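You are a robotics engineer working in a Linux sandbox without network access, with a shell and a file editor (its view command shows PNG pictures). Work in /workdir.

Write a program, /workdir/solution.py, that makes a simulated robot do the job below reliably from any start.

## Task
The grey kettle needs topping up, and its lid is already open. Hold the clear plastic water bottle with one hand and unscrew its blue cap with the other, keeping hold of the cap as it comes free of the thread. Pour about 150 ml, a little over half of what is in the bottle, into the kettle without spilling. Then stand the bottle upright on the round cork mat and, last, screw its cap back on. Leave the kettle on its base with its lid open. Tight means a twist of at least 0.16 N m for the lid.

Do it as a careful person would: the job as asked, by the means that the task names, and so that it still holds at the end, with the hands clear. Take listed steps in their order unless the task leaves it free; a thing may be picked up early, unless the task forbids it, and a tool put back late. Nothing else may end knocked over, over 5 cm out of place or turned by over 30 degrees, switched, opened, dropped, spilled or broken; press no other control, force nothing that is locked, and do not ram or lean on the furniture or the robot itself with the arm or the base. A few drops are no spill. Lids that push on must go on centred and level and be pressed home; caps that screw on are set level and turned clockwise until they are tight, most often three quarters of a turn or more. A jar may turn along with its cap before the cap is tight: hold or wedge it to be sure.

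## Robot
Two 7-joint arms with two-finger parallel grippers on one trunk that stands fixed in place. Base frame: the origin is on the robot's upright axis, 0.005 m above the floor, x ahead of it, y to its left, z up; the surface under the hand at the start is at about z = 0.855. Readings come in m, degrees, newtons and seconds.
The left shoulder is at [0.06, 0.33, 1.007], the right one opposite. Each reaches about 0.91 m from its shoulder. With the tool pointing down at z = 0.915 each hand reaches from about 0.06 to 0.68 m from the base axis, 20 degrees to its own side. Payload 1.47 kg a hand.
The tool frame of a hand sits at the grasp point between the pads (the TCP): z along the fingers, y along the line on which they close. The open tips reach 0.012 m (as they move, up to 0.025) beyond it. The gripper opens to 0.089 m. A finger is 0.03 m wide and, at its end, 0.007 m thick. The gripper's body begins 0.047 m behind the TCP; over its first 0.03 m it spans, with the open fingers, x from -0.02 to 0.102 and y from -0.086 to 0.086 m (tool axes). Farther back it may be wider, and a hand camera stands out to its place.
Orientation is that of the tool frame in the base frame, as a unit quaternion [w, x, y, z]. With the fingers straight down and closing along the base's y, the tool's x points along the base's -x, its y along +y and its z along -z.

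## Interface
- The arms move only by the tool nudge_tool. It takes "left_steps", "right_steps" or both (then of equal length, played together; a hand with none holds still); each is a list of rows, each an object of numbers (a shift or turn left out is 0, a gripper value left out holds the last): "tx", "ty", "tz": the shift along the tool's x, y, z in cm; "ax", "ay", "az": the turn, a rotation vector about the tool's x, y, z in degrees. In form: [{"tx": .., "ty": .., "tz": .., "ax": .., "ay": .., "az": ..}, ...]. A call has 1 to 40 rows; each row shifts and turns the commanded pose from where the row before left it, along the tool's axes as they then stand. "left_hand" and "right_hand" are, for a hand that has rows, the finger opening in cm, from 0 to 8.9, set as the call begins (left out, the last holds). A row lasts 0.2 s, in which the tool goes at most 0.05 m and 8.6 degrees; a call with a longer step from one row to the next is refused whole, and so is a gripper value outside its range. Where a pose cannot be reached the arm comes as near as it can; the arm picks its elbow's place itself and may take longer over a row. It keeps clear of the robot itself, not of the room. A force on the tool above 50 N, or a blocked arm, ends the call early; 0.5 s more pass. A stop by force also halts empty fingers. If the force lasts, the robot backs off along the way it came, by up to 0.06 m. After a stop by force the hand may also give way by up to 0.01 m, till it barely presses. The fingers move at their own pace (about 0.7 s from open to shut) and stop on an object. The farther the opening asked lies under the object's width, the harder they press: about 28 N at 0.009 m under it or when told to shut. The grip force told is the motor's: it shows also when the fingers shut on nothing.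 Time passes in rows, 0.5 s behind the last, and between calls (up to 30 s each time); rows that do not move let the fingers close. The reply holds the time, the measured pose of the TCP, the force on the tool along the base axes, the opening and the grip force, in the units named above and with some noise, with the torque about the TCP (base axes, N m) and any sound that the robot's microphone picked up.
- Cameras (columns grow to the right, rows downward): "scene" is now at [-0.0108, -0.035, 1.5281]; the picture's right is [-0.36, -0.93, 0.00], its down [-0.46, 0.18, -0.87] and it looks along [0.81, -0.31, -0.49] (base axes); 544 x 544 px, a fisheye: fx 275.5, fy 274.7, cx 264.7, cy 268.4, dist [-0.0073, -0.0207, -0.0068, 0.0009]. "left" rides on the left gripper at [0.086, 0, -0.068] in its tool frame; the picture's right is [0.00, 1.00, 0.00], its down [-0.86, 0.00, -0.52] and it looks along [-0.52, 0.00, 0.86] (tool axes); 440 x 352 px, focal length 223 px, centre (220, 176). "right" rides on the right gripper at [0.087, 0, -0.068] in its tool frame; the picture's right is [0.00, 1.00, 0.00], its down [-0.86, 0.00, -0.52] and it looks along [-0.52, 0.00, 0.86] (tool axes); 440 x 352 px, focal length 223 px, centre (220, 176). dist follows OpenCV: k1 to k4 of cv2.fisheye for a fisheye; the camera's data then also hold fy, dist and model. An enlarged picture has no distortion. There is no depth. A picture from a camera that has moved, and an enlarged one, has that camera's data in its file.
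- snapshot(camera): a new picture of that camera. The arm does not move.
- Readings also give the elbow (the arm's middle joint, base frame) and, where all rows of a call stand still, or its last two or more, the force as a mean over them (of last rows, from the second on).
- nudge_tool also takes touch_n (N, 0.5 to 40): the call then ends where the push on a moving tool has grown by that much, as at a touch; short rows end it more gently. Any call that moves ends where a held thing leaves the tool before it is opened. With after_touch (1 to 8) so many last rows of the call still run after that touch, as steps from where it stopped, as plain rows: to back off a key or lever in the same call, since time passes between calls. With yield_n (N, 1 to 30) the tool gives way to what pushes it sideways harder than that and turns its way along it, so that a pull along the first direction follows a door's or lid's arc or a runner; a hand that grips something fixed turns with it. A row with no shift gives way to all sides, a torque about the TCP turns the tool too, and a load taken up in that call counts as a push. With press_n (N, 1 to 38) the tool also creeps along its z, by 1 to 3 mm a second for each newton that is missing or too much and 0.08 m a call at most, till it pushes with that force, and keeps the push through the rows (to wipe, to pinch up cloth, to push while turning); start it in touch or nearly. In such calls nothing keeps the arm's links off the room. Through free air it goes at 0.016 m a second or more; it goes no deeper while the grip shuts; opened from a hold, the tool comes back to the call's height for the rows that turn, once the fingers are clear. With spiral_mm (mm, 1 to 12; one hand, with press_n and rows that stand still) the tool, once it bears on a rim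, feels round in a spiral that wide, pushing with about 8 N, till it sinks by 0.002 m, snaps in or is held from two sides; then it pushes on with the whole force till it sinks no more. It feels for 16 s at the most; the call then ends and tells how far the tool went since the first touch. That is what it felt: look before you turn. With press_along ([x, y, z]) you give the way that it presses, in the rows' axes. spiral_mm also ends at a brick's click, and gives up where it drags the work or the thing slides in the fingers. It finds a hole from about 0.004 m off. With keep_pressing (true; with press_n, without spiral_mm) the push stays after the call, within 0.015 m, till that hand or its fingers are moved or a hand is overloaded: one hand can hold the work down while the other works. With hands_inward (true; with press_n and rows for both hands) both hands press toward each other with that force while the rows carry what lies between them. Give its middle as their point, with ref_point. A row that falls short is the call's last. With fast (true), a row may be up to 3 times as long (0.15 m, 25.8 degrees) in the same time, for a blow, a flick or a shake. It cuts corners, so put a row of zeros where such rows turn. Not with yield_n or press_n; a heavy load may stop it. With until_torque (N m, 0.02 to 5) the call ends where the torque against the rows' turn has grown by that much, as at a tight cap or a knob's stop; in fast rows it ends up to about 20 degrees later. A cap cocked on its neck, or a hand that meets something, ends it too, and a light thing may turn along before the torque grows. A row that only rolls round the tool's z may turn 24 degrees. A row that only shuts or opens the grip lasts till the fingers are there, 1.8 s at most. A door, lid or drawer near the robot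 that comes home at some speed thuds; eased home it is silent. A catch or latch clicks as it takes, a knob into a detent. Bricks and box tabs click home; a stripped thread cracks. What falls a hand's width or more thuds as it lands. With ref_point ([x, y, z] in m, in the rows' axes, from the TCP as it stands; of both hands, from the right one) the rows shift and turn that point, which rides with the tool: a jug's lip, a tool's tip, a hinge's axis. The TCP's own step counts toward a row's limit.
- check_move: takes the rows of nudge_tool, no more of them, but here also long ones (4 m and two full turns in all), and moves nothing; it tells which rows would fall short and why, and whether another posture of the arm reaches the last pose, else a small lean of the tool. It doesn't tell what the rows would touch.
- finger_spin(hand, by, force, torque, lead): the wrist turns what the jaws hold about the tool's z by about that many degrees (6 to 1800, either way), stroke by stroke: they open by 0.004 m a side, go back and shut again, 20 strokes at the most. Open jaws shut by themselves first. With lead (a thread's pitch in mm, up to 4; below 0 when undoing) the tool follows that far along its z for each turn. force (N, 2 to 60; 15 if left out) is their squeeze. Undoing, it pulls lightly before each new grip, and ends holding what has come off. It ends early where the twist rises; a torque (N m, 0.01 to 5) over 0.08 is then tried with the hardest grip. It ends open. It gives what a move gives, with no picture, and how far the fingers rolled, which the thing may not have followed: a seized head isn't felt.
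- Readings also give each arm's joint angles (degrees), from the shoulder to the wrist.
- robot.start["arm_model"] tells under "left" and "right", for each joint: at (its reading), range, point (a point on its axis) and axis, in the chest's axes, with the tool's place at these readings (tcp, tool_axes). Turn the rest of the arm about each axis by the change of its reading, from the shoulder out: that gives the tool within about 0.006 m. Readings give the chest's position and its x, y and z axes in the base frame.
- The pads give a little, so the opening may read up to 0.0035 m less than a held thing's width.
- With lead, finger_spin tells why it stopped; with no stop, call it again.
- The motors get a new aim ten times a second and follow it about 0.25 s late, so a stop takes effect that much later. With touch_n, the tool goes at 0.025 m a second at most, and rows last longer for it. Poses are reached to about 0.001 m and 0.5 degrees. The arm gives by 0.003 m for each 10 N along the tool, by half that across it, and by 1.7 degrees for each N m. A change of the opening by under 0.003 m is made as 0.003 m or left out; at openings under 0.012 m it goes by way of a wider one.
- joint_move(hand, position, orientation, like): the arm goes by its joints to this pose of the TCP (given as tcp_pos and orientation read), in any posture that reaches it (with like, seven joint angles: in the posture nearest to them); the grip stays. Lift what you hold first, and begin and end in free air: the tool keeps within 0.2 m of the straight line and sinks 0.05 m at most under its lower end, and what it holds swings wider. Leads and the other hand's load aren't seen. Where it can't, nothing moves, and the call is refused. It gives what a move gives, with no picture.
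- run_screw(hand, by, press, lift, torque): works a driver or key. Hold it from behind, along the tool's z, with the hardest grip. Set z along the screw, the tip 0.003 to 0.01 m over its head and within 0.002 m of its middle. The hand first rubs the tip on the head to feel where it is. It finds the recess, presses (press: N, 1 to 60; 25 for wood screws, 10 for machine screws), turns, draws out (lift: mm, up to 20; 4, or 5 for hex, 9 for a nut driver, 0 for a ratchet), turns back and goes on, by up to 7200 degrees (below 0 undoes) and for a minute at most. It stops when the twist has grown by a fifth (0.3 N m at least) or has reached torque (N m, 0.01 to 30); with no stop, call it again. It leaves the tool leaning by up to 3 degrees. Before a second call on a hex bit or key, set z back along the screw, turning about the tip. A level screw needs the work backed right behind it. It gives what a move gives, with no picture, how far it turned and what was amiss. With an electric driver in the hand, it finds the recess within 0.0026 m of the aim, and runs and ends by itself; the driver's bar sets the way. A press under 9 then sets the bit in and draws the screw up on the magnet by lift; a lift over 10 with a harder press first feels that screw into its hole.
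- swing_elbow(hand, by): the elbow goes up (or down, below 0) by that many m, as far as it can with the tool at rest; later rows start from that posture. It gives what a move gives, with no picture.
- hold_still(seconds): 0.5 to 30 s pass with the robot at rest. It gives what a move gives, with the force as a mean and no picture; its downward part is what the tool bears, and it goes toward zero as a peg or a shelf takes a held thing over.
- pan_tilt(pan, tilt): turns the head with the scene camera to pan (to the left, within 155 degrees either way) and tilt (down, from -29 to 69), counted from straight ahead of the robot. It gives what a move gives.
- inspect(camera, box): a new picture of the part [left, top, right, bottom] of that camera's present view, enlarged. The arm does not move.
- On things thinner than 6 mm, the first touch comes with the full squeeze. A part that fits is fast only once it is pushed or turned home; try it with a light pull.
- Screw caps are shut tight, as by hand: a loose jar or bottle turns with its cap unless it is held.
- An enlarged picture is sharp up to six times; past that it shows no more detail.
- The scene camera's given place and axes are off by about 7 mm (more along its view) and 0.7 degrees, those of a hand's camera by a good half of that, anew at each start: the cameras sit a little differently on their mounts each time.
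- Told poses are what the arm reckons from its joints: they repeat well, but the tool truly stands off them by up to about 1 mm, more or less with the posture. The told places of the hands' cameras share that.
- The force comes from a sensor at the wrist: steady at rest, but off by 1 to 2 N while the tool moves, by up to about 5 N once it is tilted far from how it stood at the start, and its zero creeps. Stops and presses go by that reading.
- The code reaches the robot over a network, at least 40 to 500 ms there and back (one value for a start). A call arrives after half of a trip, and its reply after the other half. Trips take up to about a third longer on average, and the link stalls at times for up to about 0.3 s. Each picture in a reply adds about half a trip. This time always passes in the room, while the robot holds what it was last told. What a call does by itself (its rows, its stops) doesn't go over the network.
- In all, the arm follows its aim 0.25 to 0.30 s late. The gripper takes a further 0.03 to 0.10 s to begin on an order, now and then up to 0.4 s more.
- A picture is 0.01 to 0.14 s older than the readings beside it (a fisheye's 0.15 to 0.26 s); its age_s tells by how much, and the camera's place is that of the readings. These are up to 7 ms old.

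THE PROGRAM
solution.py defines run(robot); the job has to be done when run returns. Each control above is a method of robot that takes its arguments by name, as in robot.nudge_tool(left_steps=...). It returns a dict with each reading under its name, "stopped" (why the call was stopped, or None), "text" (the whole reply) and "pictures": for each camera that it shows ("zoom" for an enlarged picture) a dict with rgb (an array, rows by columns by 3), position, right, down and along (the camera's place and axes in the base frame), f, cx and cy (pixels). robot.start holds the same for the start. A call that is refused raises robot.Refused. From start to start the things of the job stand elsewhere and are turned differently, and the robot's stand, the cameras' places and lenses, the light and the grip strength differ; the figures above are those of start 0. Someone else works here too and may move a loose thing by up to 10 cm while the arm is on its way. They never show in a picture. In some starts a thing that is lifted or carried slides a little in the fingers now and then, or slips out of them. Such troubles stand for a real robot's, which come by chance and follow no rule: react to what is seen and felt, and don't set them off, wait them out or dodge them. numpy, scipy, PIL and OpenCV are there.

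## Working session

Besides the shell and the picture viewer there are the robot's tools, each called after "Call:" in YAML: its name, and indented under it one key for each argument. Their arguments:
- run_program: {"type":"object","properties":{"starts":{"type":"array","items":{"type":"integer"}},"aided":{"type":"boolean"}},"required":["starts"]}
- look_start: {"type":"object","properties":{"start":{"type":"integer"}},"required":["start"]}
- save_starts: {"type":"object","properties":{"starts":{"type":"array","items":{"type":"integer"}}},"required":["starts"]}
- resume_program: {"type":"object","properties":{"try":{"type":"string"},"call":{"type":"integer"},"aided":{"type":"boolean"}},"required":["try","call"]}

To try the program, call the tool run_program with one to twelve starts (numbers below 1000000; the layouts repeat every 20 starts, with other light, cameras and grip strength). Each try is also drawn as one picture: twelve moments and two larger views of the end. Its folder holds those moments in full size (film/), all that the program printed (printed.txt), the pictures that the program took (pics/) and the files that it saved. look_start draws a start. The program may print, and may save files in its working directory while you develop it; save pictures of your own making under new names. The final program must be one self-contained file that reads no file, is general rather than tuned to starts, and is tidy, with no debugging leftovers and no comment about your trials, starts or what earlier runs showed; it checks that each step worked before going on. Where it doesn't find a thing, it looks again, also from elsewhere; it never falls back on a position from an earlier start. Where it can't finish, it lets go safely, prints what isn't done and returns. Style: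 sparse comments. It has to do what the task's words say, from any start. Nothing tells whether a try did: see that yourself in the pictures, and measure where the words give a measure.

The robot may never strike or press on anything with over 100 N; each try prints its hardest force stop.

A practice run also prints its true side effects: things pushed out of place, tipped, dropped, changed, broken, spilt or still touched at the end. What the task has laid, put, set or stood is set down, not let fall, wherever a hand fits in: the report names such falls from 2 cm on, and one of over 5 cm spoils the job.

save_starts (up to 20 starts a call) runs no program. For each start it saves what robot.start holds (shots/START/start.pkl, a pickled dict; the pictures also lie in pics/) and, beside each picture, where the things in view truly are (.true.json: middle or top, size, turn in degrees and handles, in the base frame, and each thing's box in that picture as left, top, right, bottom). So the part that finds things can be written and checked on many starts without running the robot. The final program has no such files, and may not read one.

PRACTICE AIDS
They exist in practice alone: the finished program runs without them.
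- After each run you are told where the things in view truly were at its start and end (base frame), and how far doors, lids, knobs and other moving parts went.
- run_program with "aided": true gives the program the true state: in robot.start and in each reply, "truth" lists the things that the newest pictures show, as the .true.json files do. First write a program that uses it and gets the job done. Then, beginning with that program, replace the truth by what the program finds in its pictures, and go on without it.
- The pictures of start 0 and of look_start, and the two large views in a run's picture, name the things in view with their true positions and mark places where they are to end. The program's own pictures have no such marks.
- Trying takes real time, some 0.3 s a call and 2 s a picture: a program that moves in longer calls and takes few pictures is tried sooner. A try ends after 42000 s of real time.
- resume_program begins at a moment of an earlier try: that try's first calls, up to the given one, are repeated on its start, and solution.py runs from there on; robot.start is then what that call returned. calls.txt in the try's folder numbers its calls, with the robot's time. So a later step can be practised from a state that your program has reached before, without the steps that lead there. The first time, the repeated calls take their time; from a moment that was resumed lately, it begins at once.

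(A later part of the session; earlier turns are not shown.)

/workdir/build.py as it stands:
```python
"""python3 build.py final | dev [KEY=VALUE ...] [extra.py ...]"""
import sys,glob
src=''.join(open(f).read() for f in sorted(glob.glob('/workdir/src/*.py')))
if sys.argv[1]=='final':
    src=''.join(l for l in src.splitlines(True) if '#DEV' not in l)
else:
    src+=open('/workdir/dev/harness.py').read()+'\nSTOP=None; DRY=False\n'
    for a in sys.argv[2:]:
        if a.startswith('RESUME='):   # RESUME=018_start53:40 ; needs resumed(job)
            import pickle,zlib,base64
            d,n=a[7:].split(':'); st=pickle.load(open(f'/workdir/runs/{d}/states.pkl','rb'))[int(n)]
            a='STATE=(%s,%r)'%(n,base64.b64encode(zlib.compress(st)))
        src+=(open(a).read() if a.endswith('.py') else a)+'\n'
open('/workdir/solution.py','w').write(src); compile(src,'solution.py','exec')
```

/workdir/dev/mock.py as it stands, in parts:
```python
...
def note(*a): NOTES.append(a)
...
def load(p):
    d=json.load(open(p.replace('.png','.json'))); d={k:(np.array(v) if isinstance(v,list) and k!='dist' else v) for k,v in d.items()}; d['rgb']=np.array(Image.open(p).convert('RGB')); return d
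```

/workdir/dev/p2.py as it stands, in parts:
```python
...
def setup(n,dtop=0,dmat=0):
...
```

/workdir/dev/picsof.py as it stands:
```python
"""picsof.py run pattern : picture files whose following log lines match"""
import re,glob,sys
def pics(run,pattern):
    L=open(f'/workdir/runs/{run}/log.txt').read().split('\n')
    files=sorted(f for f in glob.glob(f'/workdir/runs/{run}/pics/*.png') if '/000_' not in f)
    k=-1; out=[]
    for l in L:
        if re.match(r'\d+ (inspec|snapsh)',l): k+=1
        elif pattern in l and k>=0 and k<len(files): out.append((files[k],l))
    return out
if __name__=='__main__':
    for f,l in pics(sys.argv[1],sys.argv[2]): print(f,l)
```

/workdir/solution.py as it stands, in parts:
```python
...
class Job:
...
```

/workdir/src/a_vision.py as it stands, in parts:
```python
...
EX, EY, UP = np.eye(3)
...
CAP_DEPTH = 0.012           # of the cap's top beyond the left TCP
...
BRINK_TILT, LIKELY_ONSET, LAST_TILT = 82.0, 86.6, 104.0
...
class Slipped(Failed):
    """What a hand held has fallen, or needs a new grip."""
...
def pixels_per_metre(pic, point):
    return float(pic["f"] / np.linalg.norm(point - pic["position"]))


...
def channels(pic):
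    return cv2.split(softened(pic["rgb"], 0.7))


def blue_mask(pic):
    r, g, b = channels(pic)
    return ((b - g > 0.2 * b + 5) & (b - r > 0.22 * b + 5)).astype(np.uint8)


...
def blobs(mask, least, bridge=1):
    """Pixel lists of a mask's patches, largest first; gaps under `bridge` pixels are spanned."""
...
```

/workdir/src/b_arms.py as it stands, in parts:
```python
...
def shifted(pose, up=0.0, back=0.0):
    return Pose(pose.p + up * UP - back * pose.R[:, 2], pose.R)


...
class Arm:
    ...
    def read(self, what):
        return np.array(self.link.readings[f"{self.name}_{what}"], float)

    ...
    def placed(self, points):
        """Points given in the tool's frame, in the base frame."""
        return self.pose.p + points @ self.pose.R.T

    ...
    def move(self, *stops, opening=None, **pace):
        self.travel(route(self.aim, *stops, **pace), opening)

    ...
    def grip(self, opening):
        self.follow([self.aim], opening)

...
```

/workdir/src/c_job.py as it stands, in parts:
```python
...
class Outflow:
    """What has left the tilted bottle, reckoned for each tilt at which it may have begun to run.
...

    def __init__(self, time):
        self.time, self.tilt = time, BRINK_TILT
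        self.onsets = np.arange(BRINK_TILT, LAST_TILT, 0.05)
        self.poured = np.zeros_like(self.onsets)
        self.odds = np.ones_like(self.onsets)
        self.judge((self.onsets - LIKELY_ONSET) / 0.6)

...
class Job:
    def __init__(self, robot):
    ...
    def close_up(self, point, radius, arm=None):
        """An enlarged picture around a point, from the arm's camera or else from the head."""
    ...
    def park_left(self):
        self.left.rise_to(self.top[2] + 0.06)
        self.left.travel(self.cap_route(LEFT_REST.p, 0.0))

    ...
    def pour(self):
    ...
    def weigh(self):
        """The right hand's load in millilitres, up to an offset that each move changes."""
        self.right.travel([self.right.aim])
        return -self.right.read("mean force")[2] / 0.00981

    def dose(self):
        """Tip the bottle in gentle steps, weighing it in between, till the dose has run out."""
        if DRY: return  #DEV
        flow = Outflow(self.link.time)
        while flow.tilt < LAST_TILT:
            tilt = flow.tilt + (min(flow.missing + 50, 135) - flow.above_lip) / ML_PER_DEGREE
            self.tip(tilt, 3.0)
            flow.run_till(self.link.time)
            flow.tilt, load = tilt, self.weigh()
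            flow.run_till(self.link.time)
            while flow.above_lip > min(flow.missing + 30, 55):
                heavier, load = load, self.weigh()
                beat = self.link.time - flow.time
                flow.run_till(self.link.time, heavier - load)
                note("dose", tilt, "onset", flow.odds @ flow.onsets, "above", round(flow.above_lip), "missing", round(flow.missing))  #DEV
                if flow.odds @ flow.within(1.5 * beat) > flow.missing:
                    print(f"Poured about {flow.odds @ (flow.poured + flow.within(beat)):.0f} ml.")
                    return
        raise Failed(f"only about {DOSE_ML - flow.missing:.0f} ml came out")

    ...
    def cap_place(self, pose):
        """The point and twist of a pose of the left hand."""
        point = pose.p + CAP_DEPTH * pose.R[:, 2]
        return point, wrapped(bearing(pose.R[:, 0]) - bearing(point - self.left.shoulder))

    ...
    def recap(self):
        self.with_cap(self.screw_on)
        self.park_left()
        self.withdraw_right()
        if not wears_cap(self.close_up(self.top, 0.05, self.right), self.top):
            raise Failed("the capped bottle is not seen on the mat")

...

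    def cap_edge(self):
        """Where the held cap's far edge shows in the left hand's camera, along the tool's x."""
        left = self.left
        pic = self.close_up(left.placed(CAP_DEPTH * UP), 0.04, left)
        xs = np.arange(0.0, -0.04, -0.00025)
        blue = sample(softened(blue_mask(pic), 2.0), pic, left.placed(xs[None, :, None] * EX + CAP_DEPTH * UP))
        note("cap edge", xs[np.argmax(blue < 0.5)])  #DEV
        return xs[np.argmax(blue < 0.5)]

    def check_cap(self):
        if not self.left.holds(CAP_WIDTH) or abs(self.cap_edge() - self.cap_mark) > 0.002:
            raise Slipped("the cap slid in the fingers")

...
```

```bash
cd /workdir && python3 - <<'E'
c=open('src/c_job.py').read()
c=c.replace('''    def __init__(self, time):
        self.time, self.tilt = time, BRINK_TILT''','''    def __init__(self):
        self.time, self.tilt = 0.0, BRINK_TILT''').replace('Outflow(self.link.time)','Outflow()').replace('LIKELY_ONSET) / 0.6)','LIKELY_ONSET) / 0.8)')
i=c.index('    def cap_edge(self):'); j=c.index('    def check_cap(self):')
c=c[:i]+'''    def cap_edge(self):
        """How far down the held cap reaches in the left hand's picture, as a length."""
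        middle = self.left.placed(CAP_DEPTH * UP)
        pic = self.close_up(middle, 0.04, self.left)
        patches = blobs(blue_mask(pic), 1000)
        if not patches:
            raise Slipped("the cap is not between the fingers")
        note("cap edge", (np.percentile(patches[0][:, 1], 99.5) - pic["cy"]) / pixels_per_metre(pic, middle))  #DEV
        return (np.percentile(patches[0][:, 1], 99.5) - pic["cy"]) / pixels_per_metre(pic, middle)

'''+c[j:]
c=c.replace('abs(self.cap_edge() - self.cap_mark) > 0.002','abs(self.cap_edge() - self.cap_mark) > 0.0015')
open('src/c_job.py','w').write(c)
E
cat > /tmp/t1.py <<'E'
import sys
sys.path.insert(0,'dev')
import mock
from mock import *
from picsof import pics
def bm(k):
    def f(pic):
        r,g,b=channels(pic); return ((b - g > 0.2 * b + 5) & (b - r > k * b + 5)).astype(np.uint8)
    return f
for s in (43,45,48,52):
  for k in (.22,.05):
    out=[]
    for f,l in pics(f'019_start{s}','cap edge'):
        pic=load(f); P=blobs(bm(k)(pic),1000); out.append((np.percentile(P[0][:,1],99.5)-pic['cy'])/pic['f']*117.5)
    print(s,k,np.array(out))
# effect on the head pictures
for n in range(20):
    if n==9: continue
    st=pickle.load(open(f'shots/{n}/start.pkl','rb')); print(n,[[int(bm(k)(p).sum()) for k in (.22,.05)] for p in st['pictures'].values()],end='; ')
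E
python3 /tmp/t1.py; cat dev/p2.py
```

```text
43 0.22 [50.21 50.21 49.98 50.44 50.44]
43 0.05 [50.21 50.21 49.98 50.44 50.44]
45 0.22 [33.11 40.81 39.45 39.45 39.45 38.77]
45 0.05 [40.59 40.81 39.45 39.45 39.45 39.23]
48 0.22 [44.59 44.81 45.04 45.04]
48 0.05 [44.81 44.81 45.04 45.04]
52 0.22 [50.62 49.94 53.11 47.   47.22 47.67 47.67 45.86 47.   46.54 46.54]
52 0.05 [50.62 49.94 53.11 47.   47.22 47.67 47.67 45.86 47.   46.54 46.54]
0 [[241, 241], [130, 130], [330, 339]]; 1 [[260, 261], [712, 713], [670, 676]]; 2 [[214, 214], [112, 129], [363, 370]]; 3 [[187, 194], [113, 113], [381, 394]]; 4 [[393, 393], [710, 718], [637, 640]]; 5 [[308, 310], [162, 162], [473, 481]]; 6 [[200, 200], [558, 558], [11, 11]]; 7 [[335, 335], [740, 740], [794, 800]]; 8 [[271, 271], [676, 676], [569, 569]]; 10 [[302, 302], [593, 596], [742, 742]]; 11 [[202, 208], [343, 381], [379, 395]]; 12 [[205, 206], [117, 117], [462, 469]]; 13 [[309, 309], [1010, 1010], [679, 686]]; 14 [[291, 292], [638, 638], [653, 653]]; 15 [[397, 397], [625, 631], [863, 874]]; 16 [[380, 389], [1076, 1079], [1191, 1200]]; 17 [[304, 304], [693, 698], [757, 761]]; 18 [[352, 354], [793, 793], [1029, 1030]]; 19 [[348, 348], [877, 887], [758, 767]]; exec(open('/workdir/dev/mock.py').read())
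def setup(n,dtop=0,dmat=0):
    f,j=make(n); NOTES.clear(); j.top=j.top+dtop; j.mat=j.mat+dmat
    j.find_bottle=lambda:j.top; j.glance_at_top=lambda g:g; j.close_up=lambda *a,**k:None
    def sight(arm,poses,guess,fit):
        for p in poses: arm.travel(p)
        return guess
    j.sight=sight
    for a in(j.left,j.right): a.holds=lambda w:True
    def lfeel(up,force,step=0):
        l=j.left
        if l.aim.p[2]<1.0: l.move(Pose(at_height(l.aim.p,j.counter+.027),l.aim.R))
        elif up<-.02: l.move(shifted(l.aim,-.03+.013*np.cos(np.radians(j.lean))+.016*np.tan(np.radians(j.lean))))
        return up<0
    j.left.feel=lfeel
    def rfeel(up,force,step=0): j.right.move(Pose(at_height(j.right.aim.p,j.counter+.112),j.right.aim.R)); return True
    j.right.feel=rfeel
    j.dose=lambda:j.tip(97.,3.); j.check_hold=lambda:TOP_IN_HAND; j.cap_edge=lambda:0; j.head_camera=f.start['pictures']['scene']; globals().update(wears_cap=lambda *a:j.capped)
    fol=j.left.follow; tot=[0]
    def follow(poses,opening=None,**o):
        a=j.cap_place(j.left.aim)[1]; r=fol(poses,opening,**o)
        if 'until_torque' in o:
            tot[0]+=a-j.cap_place(j.left.aim)[1]
            if tot[0]>270: return 'torque'
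        return r
    j.left.follow=follow
    j.left.swing_to(LEFT_REST, [-10, -20, 0, 85, 0, 115, 0]); j.right.swing_to(RIGHT_REST, [-20, -20, 0, 85, 0, 115, -140])
    return f,j
def margin(f,j,h):
    Q=np.array(f.qs[h]); lim=getattr(j,h).limits; M=np.minimum(Q-lim[0],lim[1]-Q); return '%s %.0f(j%d)'%(h[0].upper(),M.min(),M.min(0).argmin()+1)
def trial(n,dtop=0,dmat=0):
    t=time.time(); f,j=setup(n,dtop,dmat); T=j.top; res='ok'; rec=0
    try:
        for s in (j.take_bottle,j.uncap,j.pour,j.stand_on_mat,j.recap): s()
    except Failed as e: res='FAIL %s %s'%(s.__name__,e)
    out=[]
    for a in NOTES:
        if a[0]=='plan grip': out.append('grip %.0f/%.2f'%a[1:])
        if a[0]=='pour': out.append('pour %.0f/%.2f'%a[2:])
        if a[0]=='span': out.append('span %.0f L%.0f'%a[1:])
    print(n,T[:2],j.mat[:2],*out,'mat %.2f'%j.right.record,margin(f,j,'left'),margin(f,j,'right'),res,'%.1fs'%(time.time()-t))
if __name__=='__main__':
    for n in range(20):
        if n!=9: trial(n)
```

```bash
cd /workdir && sed -i 's/(b - r > 0.22 \* b + 5)/(b - r > 0.05 * b + 5)/' src/a_vision.py && cat > /tmp/t1.py <<'E'
import sys
sys.path.insert(0,'dev')
from mock import *
from picsof import pics
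for s in (43,45,48,52):
    out=[]
    for f,l in pics(f'019_start{s}','cap edge'):
        pic=load(f); P=blobs(blue_mask(pic),1000,5); out.append((P[0][:,1].max()-pic['cy'])/pic['f']*117.5)
    print(s,np.array(out))
E
python3 /tmp/t1.py; python3 dev/p2.py
```

```text
43 [50.89 51.12 50.67 51.12 51.12]
45 [41.04 41.27 39.91 39.91 39.91 39.68]
48 [45.27 45.5  45.5  45.72]
52 [51.07 50.39 53.79 48.81 47.67 48.81 48.13 47.45 47.45 47.   47.  ]
0 [ 0.55 -0.03] [0.41 0.2 ] grip 56/0.35 span 75 L14 pour 36/0.50 span 75 L14 mat 0.67 L 37(j4) R 10(j7) ok 0.9s
1 [ 0.4  -0.02] [0.67 0.27] grip 84/0.91 span 75 L14 pour 60/0.74 span 65 L14 mat 0.88 L -40(j4) R 18(j7) ok 0.9s
2 [0.54 0.06] [0.33 0.11] grip 63/0.33 span 155 L0 pour 60/0.63 span 155 L0 mat 1.00 L 18(j7) R 9(j7) ok 0.9s
3 [0.6  0.12] [0.54 0.34] grip 64/0.35 span 75 L14 pour 42/0.50 span 75 L14 mat 0.97 L 51(j4) R 12(j7) ok 1.2s
4 [ 0.42 -0.03] [0.42 0.21] grip 69/0.96 span 155 L0 pour 60/0.74 span 155 L0 mat 0.87 L 16(j7) R 19(j7) ok 0.6s
5 [0.5  0.04] [0.55 0.23] grip 64/0.37 span 155 L0 pour 54/0.58 span 155 L0 mat 0.81 L 18(j7) R 10(j7) ok 0.9s
6 [0.58 0.3 ] [0.4  0.09] grip 81/0.97 span 155 L0 pour 60/0.69 span 155 L0 mat 0.92 L 19(j7) R 15(j7) ok 0.7s
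7 [0.34 0.01] [0.42 0.29] grip 87/0.92 span 155 L0 pour 66/0.69 span 155 L0 mat 0.87 L 17(j7) R 17(j4) ok 0.9s
8 [0.41 0.04] [0.53 0.44] grip 71/1.00 span 155 L0 pour 60/0.74 span 155 L0 mat 1.00 L 19(j7) R 11(j7) ok 1.0s
10 [ 0.41 -0.04] [0.42 0.19] grip 87/0.88 span 155 L0 pour 60/0.74 span 155 L0 mat 0.94 L 17(j7) R 20(j7) ok 0.9s
11 [0.57 0.03] [0.43 0.28] grip 66/0.40 span 75 L14 pour 48/0.48 span 75 L14 mat 0.69 L 48(j4) R 15(j7) ok 0.9s
12 [0.56 0.09] [0.41 0.35] grip 64/0.33 span 75 L14 pour 54/0.53 span 75 L14 mat 0.89 L 57(j4) R 9(j7) ok 0.9s
13 [0.32 0.14] [0.47 0.18] grip 85/1.00 span 155 L0 pour 66/0.62 span 155 L0 mat 1.00 L 18(j7) R 14(j4) ok 0.9s
14 [ 0.44 -0.11] [0.6 0.2] grip 60/0.54 span 75 L14 pour 60/0.74 span 75 L14 mat 0.75 L 51(j4) R 15(j4) ok 0.9s
15 [ 0.34 -0.04] [0.57 0.23] grip 95/0.88 span 155 L0 pour 60/0.74 span 155 L0 mat 0.73 L 19(j7) R 16(j7) ok 0.9s
16 [0.29 0.07] [0.47 0.24] grip 102/0.91 span 155 L0 pour 60/0.74 span 155 L0 mat 0.83 L 18(j7) R 18(j7) ok 0.9s
17 [ 0.38 -0.06] [0.43 0.42] grip 88/0.88 span 155 L0 pour 60/0.74 span 155 L0 mat 1.00 L 16(j7) R 18(j7) ok 0.9s
18 [ 0.34 -0.11] [0.55 0.14] grip 86/0.80 span 155 L0 pour 66/0.61 span 155 L0 mat 0.97 L 15(j7) R 14(j4) ok 0.9s
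19 [ 0.34 -0.1 ] [0.49 0.17] grip 99/0.82 span 155 L0 pour 60/0.74 span 155 L0 mat 0.90 L 16(j7) R 17(j7) ok 0.9s
```

```bash
cd /workdir && sed -i 's/patches = blobs(blue_mask(pic), 1000)/patches = blobs(blue_mask(pic), 1000, 5)/; s/self.left.rise_to(self.top\[2\] + 0.06)/self.left.rise_to(self.top[2] + 0.05)/' src/c_job.py && cat > /tmp/t2.py <<'E'
__name__='x'
exec(open('/workdir/dev/p2.py').read())
f,j=setup(1)
for s in (j.take_bottle,j.uncap,j.pour,j.stand_on_mat): s()
fo=j.left.follow
def follow(p,*a,**k):
    n=len(f.qs['left']); r=fo(p,*a,**k); Q=np.array(f.qs['left'][n:]); print(j.left.aim.p,round(j.cap_place(j.left.aim)[1]),Q[:,3].round()); return r
j.left.follow=follow
j.recap(); print(j.left.limits)
E
python3 /tmp/t2.py
```

```text
[0.66 0.27 1.17] 0 [102.  99.  94.  90.  84.  78.  71.  62.  62.]
[0.66 0.27 1.17] 5 [62. 62.]
[0.66 0.27 1.17] 65 [61. 60. 58. 56. 52. 48. 42. 31. 31.]
[0.66 0.27 1.15] 65 [41. 46. 46.]
[0.67 0.28 1.15] -65 [52. 56. 59. 62. 64. 66. 67. 68. 68. 68. 68. 67. 66. 64. 62. 59. 56. 52. 47. 47.]
[0.67 0.28 1.15] -65 [47. 47.]
[0.66 0.27 1.14] 65 [53. 57. 61. 64. 66. 68. 69. 70. 70. 70. 69. 68. 66. 63. 60. 57. 52. 52.]
[0.66 0.27 1.14] 65 [54. 54.]
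[0.66 0.27 1.14] 65 [54. 54.]
[0.67 0.28 1.14] -65 [58. 61. 64. 67. 69. 70. 71. 72. 73. 73. 72. 72. 70. 69. 67. 64. 61. 58. 54. 54.]
[0.67 0.28 1.13] -65 [54. 54.]
[0.66 0.27 1.14] 65 [58. 62. 65. 68. 69. 71. 72. 72. 72. 72. 71. 69. 67. 64. 61. 57. 52. 52.]
[0.66 0.27 1.14] 65 [54. 54.]
[0.66 0.27 1.14] 65 [54. 54.]
[0.67 0.28 1.14] -65 [58. 61. 64. 67. 69. 70. 71. 72. 73. 73. 72. 72. 70. 69. 67. 64. 61. 58. 54. 54.]
[0.67 0.28 1.14] -65 [54. 54.]
[0.67 0.28 1.17] -65 [46. 34. 34.]
[0.36 0.43 1.3 ] 0 [52. 61. 69. 74. 79. 82. 85. 87. 88. 89. 90. 89. 88. 88.]
[[-175. -116. -175.   -3. -175.  -95. -175.]
 [ 175.  118.  175.  181.  175.  178.  175.]]
```

```bash
cd /workdir && cat > dev/weigh.py <<'E'
# independent check of the amount: weigh the hovering bottle against the opened hand, with no arm move in between
NW=5; _P=dict(knots=[],segs=[],win=0.7); _W={}
def _weigh(job,tag):
    r=job.right; g=r.aim; ws=[]
    for i in range(NW):
        r.move(shifted(g,0.0055)); a=_w0(job); r.grip(0.075); b=_w0(job); ws.append(a-b)
        r.move(g); r.grip(0.056)
    _W[tag]=np.sort(ws)[1:-1].mean(); note('WEIGHED',tag,np.round(ws)); print('WEIGHED',tag,np.round(ws))
_po_=Job.pour; _sm_=Job.stand_on_mat; _w0=Job.weigh; _t0=Job.tip
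def _pour(self): _weigh(self,'a'); _po_(self)
def _stand(self):
    _sm_(self); _weigh(self,'b'); print('WEIGHED total',round(_W['a']-_W['b']))
    _pk.dump(dict(_P,total=_W['a']-_W['b'],full=_W['a'],segs=[s for s in _P['segs'] if len(s[0])>1]),open('pour.pkl','wb'))
def _tip(self,tilt,swing):
    R=self.right.aim.R; a=np.degrees(np.arctan2(-R[2,1],R[2,0])); _t0(self,tilt,swing); t=self.link.time; n=int(abs(tilt-a)/swing)+1
    if a>81: _P['knots']+=[(t-.5-.2*n,a),(t-.5,tilt)]; _P['segs'].append(([],[]))
def _w(self):
    w=_w0(self); s=_P['segs'][-1]; s[0].append(self.link.time); s[1].append(w)
    if len(_P['segs'])==2 and len(s[0])==1: self.close_up(self.kettle,0.1); note('STREAM')
    return w
Job.pour=_pour; Job.stand_on_mat=_stand; Job.tip=_tip; Job.weigh=_w
E
python3 build.py dev dev/weigh.py
```

```text
(no output)
```

Call:
run_program:
  starts: [60,61,62,66,67,70,71,72,73,75,77,79]
  aided: true

```text
start 60: the program ran to its end; ended at 206 s after 166 calls; force stops 0; side effects: none; picture: runs/021_start60/film.png
truly, at the start (base frame, m): large water bottle middle [0.549, -0.025, 0.99], turned -75.0 degrees; kettle middle [0.565, -0.309, 0.979], turned -93.0 degrees; cork trivet middle [0.407, 0.201, 0.871], turned -28.0 degrees; lid middle [0.549, -0.025, 1.112], turned -75.0 degrees; kettle lid middle [0.565, -0.331, 1.137], turned to 82.0 degrees (shut 0.0, open 82.0)
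truly, at the end (base frame, m): large water bottle middle [0.407, 0.206, 1.002], turned -43.0 degrees; kettle middle [0.565, -0.309, 0.979], turned -93.0 degrees; cork trivet middle [0.407, 0.202, 0.871], turned -28.0 degrees; lid middle [0.407, 0.206, 1.124], turned -55.0 degrees; water heater igniter button middle [0.685, 0.531, 1.385], slid to -0.0 (shut 0.0, open 0.002); plastic beaker middle [0.655, 0.07, 0.925], turned -93.0 degrees; water heater knob middle [0.684, 0.626, 1.385], turned to 0.0 degrees (shut 0.0, open 170.0); flower pot middle [0.435, 0.749, 1.031], turned -93.0 degrees; water heater pilot gas button middle [0.694, 0.686, 1.385], slid to -0.0 (shut 0.0, open 0.002)
truly, parts that move: kettle lid turns from 0 (shut) to 82 (open) degrees: 82 at the start, 82 to 82 on the way, 82 at the end; water heater igniter button slides from 0 (shut) to 2 (open) mm: -0 at the start, -0 to -0 on the way, -0 at the end; kettle switch turns from 0 (shut) to 14 (open) degrees: 0 at the start, 0 to 0 on the way, 0 at the end; water heater knob turns from 0 (shut) to 170 (open) degrees: 0 at the start, 0 to 0 on the way, 0 at the end; water heater pilot gas button slides from 0 (shut) to 2 (open) mm: -0 at the start, -0 to -0 on the way, -0 at the end; cooker gas cock turns from 0 (shut) to 90 (open) degrees: 90 at the start, 90 to 90 on the way, 90 at the end; kitchen top drawer slides from 0 (shut) to 384 (open) mm: 0 at the start, 0 to 0 on the way, 0 at the end; water heater gas cock turns from 0 (shut) to 90 (open) degrees: -0 at the start, -0 to -0 on the way, -0 at the end
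WEIGHED a [425. 426. 414. 406. 432.]
Poured about 149 ml.
WEIGHED b [265. 264. 255. 268. 244.]
WEIGHED total 160

start 61: the program ran to its end; ended at 253 s after 179 calls; force stops 0; side effects: none; picture: runs/021_start61/film.png
truly, at the start (base frame, m): large water bottle middle [0.399, -0.023, 0.986], turned 122.0 degrees; kettle middle [0.647, -0.266, 0.975], turned -89.0 degrees; cork trivet middle [0.666, 0.273, 0.867], turned 9.0 degrees; lid middle [0.399, -0.023, 1.108], turned 122.0 degrees; kettle lid middle [0.648, -0.288, 1.133], turned to 82.0 degrees (shut 0.0, open 82.0)
truly, at the end (base frame, m): large water bottle middle [0.667, 0.273, 0.998], turned 114.0 degrees; kettle middle [0.647, -0.266, 0.975], turned -89.0 degrees; cork trivet middle [0.666, 0.273, 0.867], turned 9.0 degrees; lid middle [0.667, 0.273, 1.12], turned 178.0 degrees; seedling crate middle [0.848, 0.39, 1.036], turned -89.0 degrees; water heater gas cock middle [0.831, 0.519, 1.206], turned to -0.0 degrees (shut 0.0, open 90.0); plastic beaker middle [0.862, 0.071, 0.921], turned -89.0 degrees; water heater igniter button middle [0.708, 0.581, 1.381], slid to -0.0 (shut 0.0, open 0.002); seedling crate middle [0.848, 0.39, 0.919], turned -89.0 degrees; water heater knob middle [0.7, 0.676, 1.381], turned to 0.0 degrees (shut 0.0, open 170.0); flower pot middle [0.443, 0.78, 1.027], turned -89.0 degrees
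truly, parts that move: kettle lid turns from 0 (shut) to 82 (open) degrees: 82 at the start, 82 to 82 on the way, 82 at the end; water heater igniter button slides from 0 (shut) to 2 (open) mm: -0 at the start, -0 to -0 on the way, -0 at the end; water heater knob turns from 0 (shut) to 170 (open) degrees: 0 at the start, 0 to 0 on the way, 0 at the end; kettle switch turns from 0 (shut) to 14 (open) degrees: 0 at the start, 0 to 0 on the way, 0 at the end; kitchen top drawer slides from 0 (shut) to 384 (open) mm: 0 at the start, 0 to 0 on the way, 0 at the end; water heater gas cock turns from 0 (shut) to 90 (open) degrees: -0 at the start, -0 to -0 on the way, -0 at the end; cooker gas cock turns from 0 (shut) to 90 (open) degrees: 90 at the start, 90 to 90 on the way, 90 at the end
WEIGHED a [438. 420. 413. 414. 412.]
Poured about 148 ml.
WEIGHED b [257. 225. 254. 256. 253.]
WEIGHED total 161

start 62: the program ran to its end; ended at 192 s after 155 calls; force stops 0; side effects: none; picture: runs/021_start62/film.png
truly, at the start (base frame, m): large water bottle middle [0.535, 0.06, 0.982], turned 9.0 degrees; kettle middle [0.571, -0.252, 0.971], turned -92.0 degrees; cork trivet middle [0.332, 0.112, 0.863], turned -60.0 degrees; lid middle [0.535, 0.06, 1.104], turned 9.0 degrees; kettle lid middle [0.571, -0.274, 1.129], turned to 82.0 degrees (shut 0.0, open 82.0)
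truly, at the end (base frame, m): large water bottle middle [0.325, 0.11, 0.994], turned 33.0 degrees; kettle middle [0.571, -0.252, 0.971], turned -92.0 degrees; cork trivet middle [0.332, 0.112, 0.863], turned -60.0 degrees; lid middle [0.325, 0.11, 1.116], turned 44.0 degrees; water heater igniter button middle [0.666, 0.592, 1.377], slid to -0.0 (shut 0.0, open 0.002); water heater knob middle [0.662, 0.687, 1.377], turned to 0.0 degrees (shut 0.0, open 170.0); kettle lid middle [0.571, -0.274, 1.129], turned to 82.0 degrees (shut 0.0, open 82.0)
truly, parts that move: kettle lid turns from 0 (shut) to 82 (open) degrees: 82 at the start, 82 to 82 on the way, 82 at the end; water heater gas cock turns from 0 (shut) to 90 (open) degrees: -0 at the start, -0 to -0 on the way, -0 at the end; water heater igniter button slides from 0 (shut) to 2 (open) mm: -0 at the start, -0 to -0 on the way, -0 at the end; water heater knob turns from 0 (shut) to 170 (open) degrees: 0 at the start, 0 to 0 on the way, 0 at the end; kettle switch turns from 0 (shut) to 14 (open) degrees: 0 at the start, 0 to 0 on the way, 0 at the end; kitchen top drawer slides from 0 (shut) to 384 (open) mm: 0 at the start, 0 to 0 on the way, 0 at the end; cooker gas cock turns from 0 (shut) to 90 (open) degrees: 90 at the start, 90 to 90 on the way, 90 at the end; kitchen third drawer slides from 0 (shut) to 384 (open) mm: 0 at the start, 0 to 0 on the way, 0 at the end
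WEIGHED a [425. 405. 420. 420. 424.]
Poured about 148 ml.
WEIGHED b [264. 247. 247. 250. 244.]
WEIGHED total 174

start 66: the program ran to its end; ended at 195 s after 156 calls; force stops 0; side effects: none; picture: runs/021_start66/film.png
truly, at the start (base frame, m): large water bottle middle [0.576, 0.298, 0.989], turned 15.0 degrees; kettle middle [0.659, -0.181, 0.978], turned -90.0 degrees; cork trivet middle [0.395, 0.088, 0.87], turned 30.0 degrees; lid middle [0.576, 0.298, 1.111], turned 15.0 degrees; kettle lid middle [0.659, -0.202, 1.136], turned to 82.0 degrees (shut 0.0, open 82.0); kettle switch middle [0.562, -0.205, 0.902], turned to 0.0 degrees (shut 0.0, open 14.0)
truly, at the end (base frame, m): large water bottle middle [0.399, 0.093, 1.001], turned -1.0 degrees; kettle middle [0.659, -0.181, 0.978], turned -90.0 degrees; cork trivet middle [0.395, 0.088, 0.87], turned 30.0 degrees; lid middle [0.399, 0.093, 1.123], turned 29.0 degrees; kettle lid middle [0.659, -0.202, 1.136], turned to 81.9 degrees (shut 0.0, open 82.0); kettle switch middle [0.562, -0.205, 0.902], turned to 0.0 degrees (shut 0.0, open 14.0); water heater igniter button middle [0.724, 0.665, 1.384], slid to -0.0 (shut 0.0, open 0.002)
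truly, parts that move: kettle lid turns from 0 (shut) to 82 (open) degrees: 82 at the start, 81.9 to 82 on the way, 81.9 at the end; kettle switch turns from 0 (shut) to 14 (open) degrees: 0 at the start, 0 to 0 on the way, 0 at the end; water heater igniter button slides from 0 (shut) to 2 (open) mm: -0 at the start, -0 to -0 on the way, -0 at the end; water heater gas cock turns from 0 (shut) to 90 (open) degrees: -0 at the start, -0 to -0 on the way, -0 at the end; kitchen top drawer slides from 0 (shut) to 384 (open) mm: 0 at the start, 0 to 0 on the way, 0 at the end; cooker gas cock turns from 0 (shut) to 90 (open) degrees: 90 at the start, 90 to 90 on the way, 90 at the end
WEIGHED a [422. 436. 418. 423. 405.]
Poured about 153 ml.
WEIGHED b [272. 266. 269. 266. 248.]
WEIGHED total 154

start 67: the program ran to its end; ended at 189 s after 156 calls; force stops 0; side effects: none; picture: runs/021_start67/film.png
truly, at the start (base frame, m): large water bottle middle [0.342, 0.015, 0.983], turned 92.0 degrees; kettle middle [0.577, -0.262, 0.972], turned -91.0 degrees; cork trivet middle [0.418, 0.292, 0.864], turned -60.0 degrees; lid middle [0.342, 0.015, 1.105], turned 92.0 degrees; kettle lid middle [0.577, -0.284, 1.13], turned to 82.0 degrees (shut 0.0, open 82.0)
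truly, at the end (base frame, m): large water bottle middle [0.425, 0.292, 0.995], turned 99.0 degrees; kettle middle [0.577, -0.262, 0.972], turned -91.0 degrees; cork trivet middle [0.418, 0.293, 0.864], turned -60.0 degrees; lid middle [0.425, 0.292, 1.117], turned 180.0 degrees; water heater igniter button middle [0.666, 0.582, 1.378], slid to -0.0 (shut 0.0, open 0.002); plastic beaker middle [0.738, 0.118, 0.918], turned -91.0 degrees; seedling crate middle [0.8, 0.387, 1.034], turned -91.0 degrees; flower pot middle [0.408, 0.79, 1.024], turned -91.0 degrees; water heater gas cock middle [0.786, 0.516, 1.203], turned to -0.0 degrees (shut 0.0, open 90.0)
truly, parts that move: kettle lid turns from 0 (shut) to 82 (open) degrees: 82 at the start, 81.9 to 82 on the way, 81.9 at the end; water heater igniter button slides from 0 (shut) to 2 (open) mm: -0 at the start, -0 to -0 on the way, -0 at the end; water heater knob turns from 0 (shut) to 170 (open) degrees: 0 at the start, 0 to 0 on the way, 0 at the end; kettle switch turns from 0 (shut) to 14 (open) degrees: 0 at the start, 0 to 0 on the way, 0 at the end; water heater gas cock turns from 0 (shut) to 90 (open) degrees: -0 at the start, -0 to -0 on the way, -0 at the end; kitchen top drawer slides from 0 (shut) to 384 (open) mm: 0 at the start, 0 to 0 on the way, 0 at the end; cooker gas cock turns from 0 (shut) to 90 (open) degrees: 90 at the start, 90 to 90 on the way, 90 at the end
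WEIGHED a [405. 406. 414. 405. 425.]
Poured about 147 ml.
WEIGHED b [249. 236. 248. 252. 240.]
WEIGHED total 163

start 70: the program ran to its end; ended at 177 s after 154 calls; force stops 0; side effects: none; picture: runs/021_start70/film.png
truly, at the start (base frame, m): large water bottle middle [0.415, -0.044, 0.988], turned 45.0 degrees; kettle middle [0.643, -0.224, 0.977], turned -90.0 degrees; cork trivet middle [0.418, 0.194, 0.869], turned 172.0 degrees; lid middle [0.415, -0.044, 1.11], turned 45.0 degrees; kettle lid middle [0.644, -0.246, 1.136], turned to 82.0 degrees (shut 0.0, open 82.0)
truly, at the end (base frame, m): large water bottle middle [0.419, 0.197, 1.0], turned 40.0 degrees; kettle middle [0.643, -0.224, 0.977], turned -90.0 degrees; cork trivet middle [0.419, 0.195, 0.869], turned 172.0 degrees; lid middle [0.419, 0.197, 1.122], turned 117.0 degrees; water heater igniter button middle [0.72, 0.621, 1.383], slid to -0.0 (shut 0.0, open 0.002)
truly, parts that move: kettle lid turns from 0 (shut) to 82 (open) degrees: 82 at the start, 81.9 to 82 on the way, 81.9 at the end; water heater igniter button slides from 0 (shut) to 2 (open) mm: -0 at the start, -0 to -0 on the way, -0 at the end; kettle switch turns from 0 (shut) to 14 (open) degrees: 0 at the start, 0 to 0 on the way, 0 at the end; kitchen top drawer slides from 0 (shut) to 384 (open) mm: 0 at the start, 0 to 0 on the way, 0 at the end; kitchen third drawer slides from 0 (shut) to 384 (open) mm: 0 at the start, 0 to 0 on the way, 0 at the end
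WEIGHED a [365. 356. 390. 456. 374.]
Poured about 152 ml.
WEIGHED b [327. 251. 247. 271. 224.]
WEIGHED total 120

start 71: the program ran to its end; ended at 190 s after 166 calls; force stops 0; side effects: none; picture: runs/021_start71/film.png
truly, at the start (base frame, m): large water bottle middle [0.567, 0.033, 0.979], turned -129.0 degrees; kettle middle [0.625, -0.224, 0.968], turned -85.0 degrees; cork trivet middle [0.426, 0.278, 0.86], turned -40.0 degrees; lid middle [0.567, 0.033, 1.101], turned -129.0 degrees; kettle lid middle [0.628, -0.246, 1.127], turned to 82.0 degrees (shut 0.0, open 82.0)
truly, at the end (base frame, m): large water bottle middle [0.427, 0.288, 0.991], turned -106.0 degrees; kettle middle [0.625, -0.224, 0.968], turned -85.0 degrees; cork trivet middle [0.426, 0.279, 0.86], turned -40.0 degrees; lid middle [0.427, 0.288, 1.114], turned -96.0 degrees; water heater igniter button middle [0.624, 0.625, 1.374], slid to -0.0 (shut 0.0, open 0.002); plastic beaker middle [0.691, 0.167, 0.915], turned -85.0 degrees; water heater gas cock middle [0.751, 0.572, 1.199], turned to -0.0 degrees (shut 0.0, open 90.0)
truly, parts that move: kettle lid turns from 0 (shut) to 82 (open) degrees: 82 at the start, 82 to 82 on the way, 82 at the end; water heater igniter button slides from 0 (shut) to 2 (open) mm: -0 at the start, -0 to -0 on the way, -0 at the end; water heater knob turns from 0 (shut) to 170 (open) degrees: 0 at the start, 0 to 0 on the way, 0 at the end; water heater pilot gas button slides from 0 (shut) to 2 (open) mm: -0 at the start, -0 to -0 on the way, -0 at the end; water heater gas cock turns from 0 (shut) to 90 (open) degrees: -0 at the start, -0 to -0 on the way, -0 at the end; kettle switch turns from 0 (shut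) to 14 (open) degrees: 0 at the start, 0 to 0 on the way, 0 at the end; cooker gas cock turns from 0 (shut) to 90 (open) degrees: 90 at the start, 90 to 90 on the way, 90 at the end; kitchen top drawer slides from 0 (shut) to 384 (open) mm: 0 at the start, 0 to 0 on the way, 0 at the end
WEIGHED a [436. 437. 422. 399. 434.]
Poured about 151 ml.
WEIGHED b [270. 272. 273. 259. 269.]
WEIGHED total 160

start 72: the program ran to its end; ended at 205 s after 167 calls; force stops 0; side effects: none; picture: runs/021_start72/film.png
truly, at the start (base frame, m): large water bottle middle [0.559, 0.086, 0.99], turned 157.0 degrees; kettle middle [0.616, -0.195, 0.979], turned -91.0 degrees; cork trivet middle [0.411, 0.346, 0.871], turned 73.0 degrees; lid middle [0.559, 0.086, 1.112], turned 157.0 degrees; kettle lid middle [0.616, -0.216, 1.138], turned to 82.0 degrees (shut 0.0, open 82.0)
truly, at the end (base frame, m): large water bottle middle [0.412, 0.34, 1.002], turned -164.0 degrees; kettle middle [0.616, -0.195, 0.979], turned -91.0 degrees; cork trivet middle [0.411, 0.346, 0.871], turned 73.0 degrees; lid middle [0.412, 0.34, 1.124], turned -165.0 degrees; water heater igniter button middle [0.703, 0.65, 1.385], slid to -0.0 (shut 0.0, open 0.002); plastic beaker middle [0.735, 0.187, 0.925], turned -91.0 degrees
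truly, parts that move: kettle lid turns from 0 (shut) to 82 (open) degrees: 82 at the start, 82 to 82 on the way, 82 at the end; water heater igniter button slides from 0 (shut) to 2 (open) mm: -0 at the start, -0 to -0 on the way, -0 at the end; kettle switch turns from 0 (shut) to 14 (open) degrees: 0 at the start, 0 to 0 on the way, 0 at the end; kitchen top drawer slides from 0 (shut) to 384 (open) mm: 0 at the start, 0 to 0 on the way, 0 at the end; water heater gas cock turns from 0 (shut) to 90 (open) degrees: -0 at the start, -0 to -0 on the way, -0 at the end; cooker gas cock turns from 0 (shut) to 90 (open) degrees: 90 at the start, 90 to 90 on the way, 90 at the end
WEIGHED a [423. 408. 413. 425. 404.]
Poured about 148 ml.
WEIGHED b [262. 268. 252. 263. 266.]
WEIGHED total 151

start 73: the program ran to its end; ended at 190 s after 155 calls; force stops 0; side effects: none; picture: runs/021_start73/film.png
truly, at the start (base frame, m): large water bottle middle [0.319, 0.139, 0.993], turned -131.0 degrees; kettle middle [0.577, -0.272, 0.982], turned -94.0 degrees; cork trivet middle [0.465, 0.181, 0.874], turned 178.0 degrees; lid middle [0.319, 0.139, 1.115], turned -131.0 degrees; kettle lid middle [0.576, -0.294, 1.141], turned to 82.0 degrees (shut 0.0, open 82.0)
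truly, at the end (base frame, m): large water bottle middle [0.468, 0.188, 1.005], turned -150.0 degrees; kettle middle [0.577, -0.272, 0.982], turned -94.0 degrees; cork trivet middle [0.465, 0.181, 0.874], turned 178.0 degrees; lid middle [0.468, 0.188, 1.127], turned -69.0 degrees; water heater igniter button middle [0.712, 0.565, 1.388], slid to -0.0 (shut 0.0, open 0.002); plastic beaker middle [0.737, 0.1, 0.928], turned -94.0 degrees; water heater knob middle [0.713, 0.66, 1.388], turned to 0.0 degrees (shut 0.0, open 170.0); flower pot middle [0.466, 0.787, 1.034], turned -94.0 degrees
truly, parts that move: kettle lid turns from 0 (shut) to 82 (open) degrees: 82 at the start, 82 to 82 on the way, 82 at the end; water heater knob turns from 0 (shut) to 170 (open) degrees: 0 at the start, 0 to 0 on the way, 0 at the end; kettle switch turns from 0 (shut) to 14 (open) degrees: 0 at the start, 0 to 0 on the way, 0 at the end; water heater igniter button slides from 0 (shut) to 2 (open) mm: -0 at the start, -0 to -0 on the way, -0 at the end; water heater gas cock turns from 0 (shut) to 90 (open) degrees: -0 at the start, -0 to -0 on the way, -0 at the end; kitchen top drawer slides from 0 (shut) to 384 (open) mm: 0 at the start, 0 to 0 on the way, 0 at the end; kitchen third drawer slides from 0 (shut) to 384 (open) mm: 0 at the start, 0 to 0 on the way, 0 at the end; cooker gas cock turns from 0 (shut) to 90 (open) degrees: 90 at the start, 90 to 90 on the way, 90 at the end
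WEIGHED a [444. 441. 426. 429. 431.]
Poured about 150 ml.
WEIGHED b [234. 275. 274. 229. 247.]
WEIGHED total 182

start 75: the program ran to its end; ended at 190 s after 152 calls; force stops 0; side effects: none; picture: runs/021_start75/film.png
truly, at the start (base frame, m): large water bottle middle [0.337, -0.038, 0.983], turned 72.0 degrees; kettle middle [0.611, -0.22, 0.972], turned -91.0 degrees; cork trivet middle [0.573, 0.23, 0.864], turned 59.0 degrees; lid middle [0.337, -0.038, 1.105], turned 72.0 degrees; kettle lid middle [0.611, -0.242, 1.131], turned to 82.0 degrees (shut 0.0, open 82.0)
truly, at the end (base frame, m): large water bottle middle [0.573, 0.241, 0.995], turned 62.0 degrees; kettle middle [0.611, -0.22, 0.972], turned -91.0 degrees; cork trivet middle [0.573, 0.23, 0.864], turned 59.0 degrees; lid middle [0.573, 0.241, 1.117], turned 161.0 degrees; plastic beaker middle [0.769, 0.16, 0.918], turned -91.0 degrees; water heater igniter button middle [0.703, 0.624, 1.378], slid to -0.0 (shut 0.0, open 0.002); seedling crate middle [0.837, 0.428, 1.034], turned -91.0 degrees; kettle lid middle [0.611, -0.242, 1.131], turned to 81.9 degrees (shut 0.0, open 82.0); kettle base cord middle [0.779, -0.017, 0.864]
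truly, parts that move: kettle lid turns from 0 (shut) to 82 (open) degrees: 82 at the start, 81.9 to 82 on the way, 81.9 at the end; water heater igniter button slides from 0 (shut) to 2 (open) mm: -0 at the start, -0 to -0 on the way, -0 at the end; kettle switch turns from 0 (shut) to 14 (open) degrees: 0 at the start, 0 to 0 on the way, 0 at the end; kitchen top drawer slides from 0 (shut) to 384 (open) mm: 0 at the start, 0 to 0 on the way, 0 at the end; water heater gas cock turns from 0 (shut) to 90 (open) degrees: -0 at the start, -0 to -0 on the way, -0 at the end; cooker gas cock turns from 0 (shut) to 90 (open) degrees: 90 at the start, 90 to 90 on the way, 90 at the end; kitchen third drawer slides from 0 (shut) to 384 (open) mm: 0 at the start, 0 to 0 on the way, 0 at the end
WEIGHED a [408. 412. 392. 418. 406.]
Poured about 149 ml.
WEIGHED b [277. 259. 256. 261. 263.]
WEIGHED total 147

start 77: the program ran to its end; ended at 25 s after 18 calls; force stops 0; side effects: none; picture: runs/021_start77/film.png
truly, at the start (base frame, m): large water bottle middle [0.383, -0.061, 0.993], turned 165.0 degrees; kettle middle [0.596, -0.187, 0.982], turned -89.0 degrees; cork trivet middle [0.432, 0.417, 0.874], turned 0.0 degrees; lid middle [0.383, -0.061, 1.115], turned 165.0 degrees; kettle lid middle [0.597, -0.209, 1.14], turned to 82.0 degrees (shut 0.0, open 82.0); kettle switch middle [0.499, -0.212, 0.906], turned to 0.0 degrees (shut 0.0, open 14.0)
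truly, at the end (base frame, m): large water bottle middle [0.383, -0.061, 0.993], turned 165.0 degrees; kettle middle [0.596, -0.187, 0.982], turned -89.0 degrees; cork trivet middle [0.432, 0.417, 0.874], turned 0.0 degrees; kettle lid middle [0.597, -0.209, 1.14], turned to 82.0 degrees (shut 0.0, open 82.0); water heater igniter button middle [0.66, 0.659, 1.388], slid to -0.0 (shut 0.0, open 0.002); lid middle [0.383, -0.061, 1.115], turned 165.0 degrees
truly, parts that move: kettle lid turns from 0 (shut) to 82 (open) degrees: 82 at the start, 82 to 82 on the way, 82 at the end; kettle switch turns from 0 (shut) to 14 (open) degrees: 0 at the start, 0 to 0 on the way, 0 at the end; water heater igniter button slides from 0 (shut) to 2 (open) mm: -0 at the start, -0 to -0 on the way, -0 at the end; water heater knob turns from 0 (shut) to 170 (open) degrees: 0 at the start, 0 to 0 on the way, 0 at the end
Stopped: the kettle was not found. Not done: find the things, take hold of the bottle, unscrew the cap, pour the water, stand the bottle on the mat, screw the cap back on.

start 79: the program ran to its end; ended at 172 s after 154 calls; force stops 0; side effects: none; picture: runs/021_start79/film.png
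truly, at the start (base frame, m): large water bottle middle [0.34, -0.1, 0.987], turned 70.0 degrees; kettle middle [0.617, -0.216, 0.976], turned -91.0 degrees; cork trivet middle [0.49, 0.174, 0.868], turned -63.0 degrees; lid middle [0.34, -0.1, 1.109], turned 70.0 degrees; kettle lid middle [0.617, -0.238, 1.135], turned to 82.0 degrees (shut 0.0, open 82.0)
truly, at the end (base frame, m): large water bottle middle [0.495, 0.18, 0.999], turned 64.0 degrees; kettle middle [0.617, -0.216, 0.976], turned -91.0 degrees; cork trivet middle [0.49, 0.174, 0.868], turned -63.0 degrees; lid middle [0.495, 0.18, 1.121], turned 154.0 degrees; kettle lid middle [0.617, -0.238, 1.135], turned to 82.0 degrees (shut 0.0, open 82.0); water heater igniter button middle [0.709, 0.628, 1.382], slid to -0.0 (shut 0.0, open 0.002); plastic beaker middle [0.801, 0.164, 0.922], turned -91.0 degrees
truly, parts that move: kettle lid turns from 0 (shut) to 82 (open) degrees: 82 at the start, 82 to 82 on the way, 82 at the end; water heater igniter button slides from 0 (shut) to 2 (open) mm: -0 at the start, -0 to -0 on the way, -0 at the end; kettle switch turns from 0 (shut) to 14 (open) degrees: 0 at the start, 0 to 0 on the way, 0 at the end; kitchen top drawer slides from 0 (shut) to 384 (open) mm: 0 at the start, 0 to 0 on the way, 0 at the end; cooker front left knob turns from 0 (shut) to 160 (open) degrees: 0 at the start, 0 to 0 on the way, 0 at the end; kitchen third drawer slides from 0 (shut) to 384 (open) mm: 0 at the start, 0 to 0 on the way, 0 at the end
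WEIGHED a [422. 391. 370. 418. 411.]
Poured about 151 ml.
WEIGHED b [256. 282. 280. 293. 271.]
WEIGHED total 129
```

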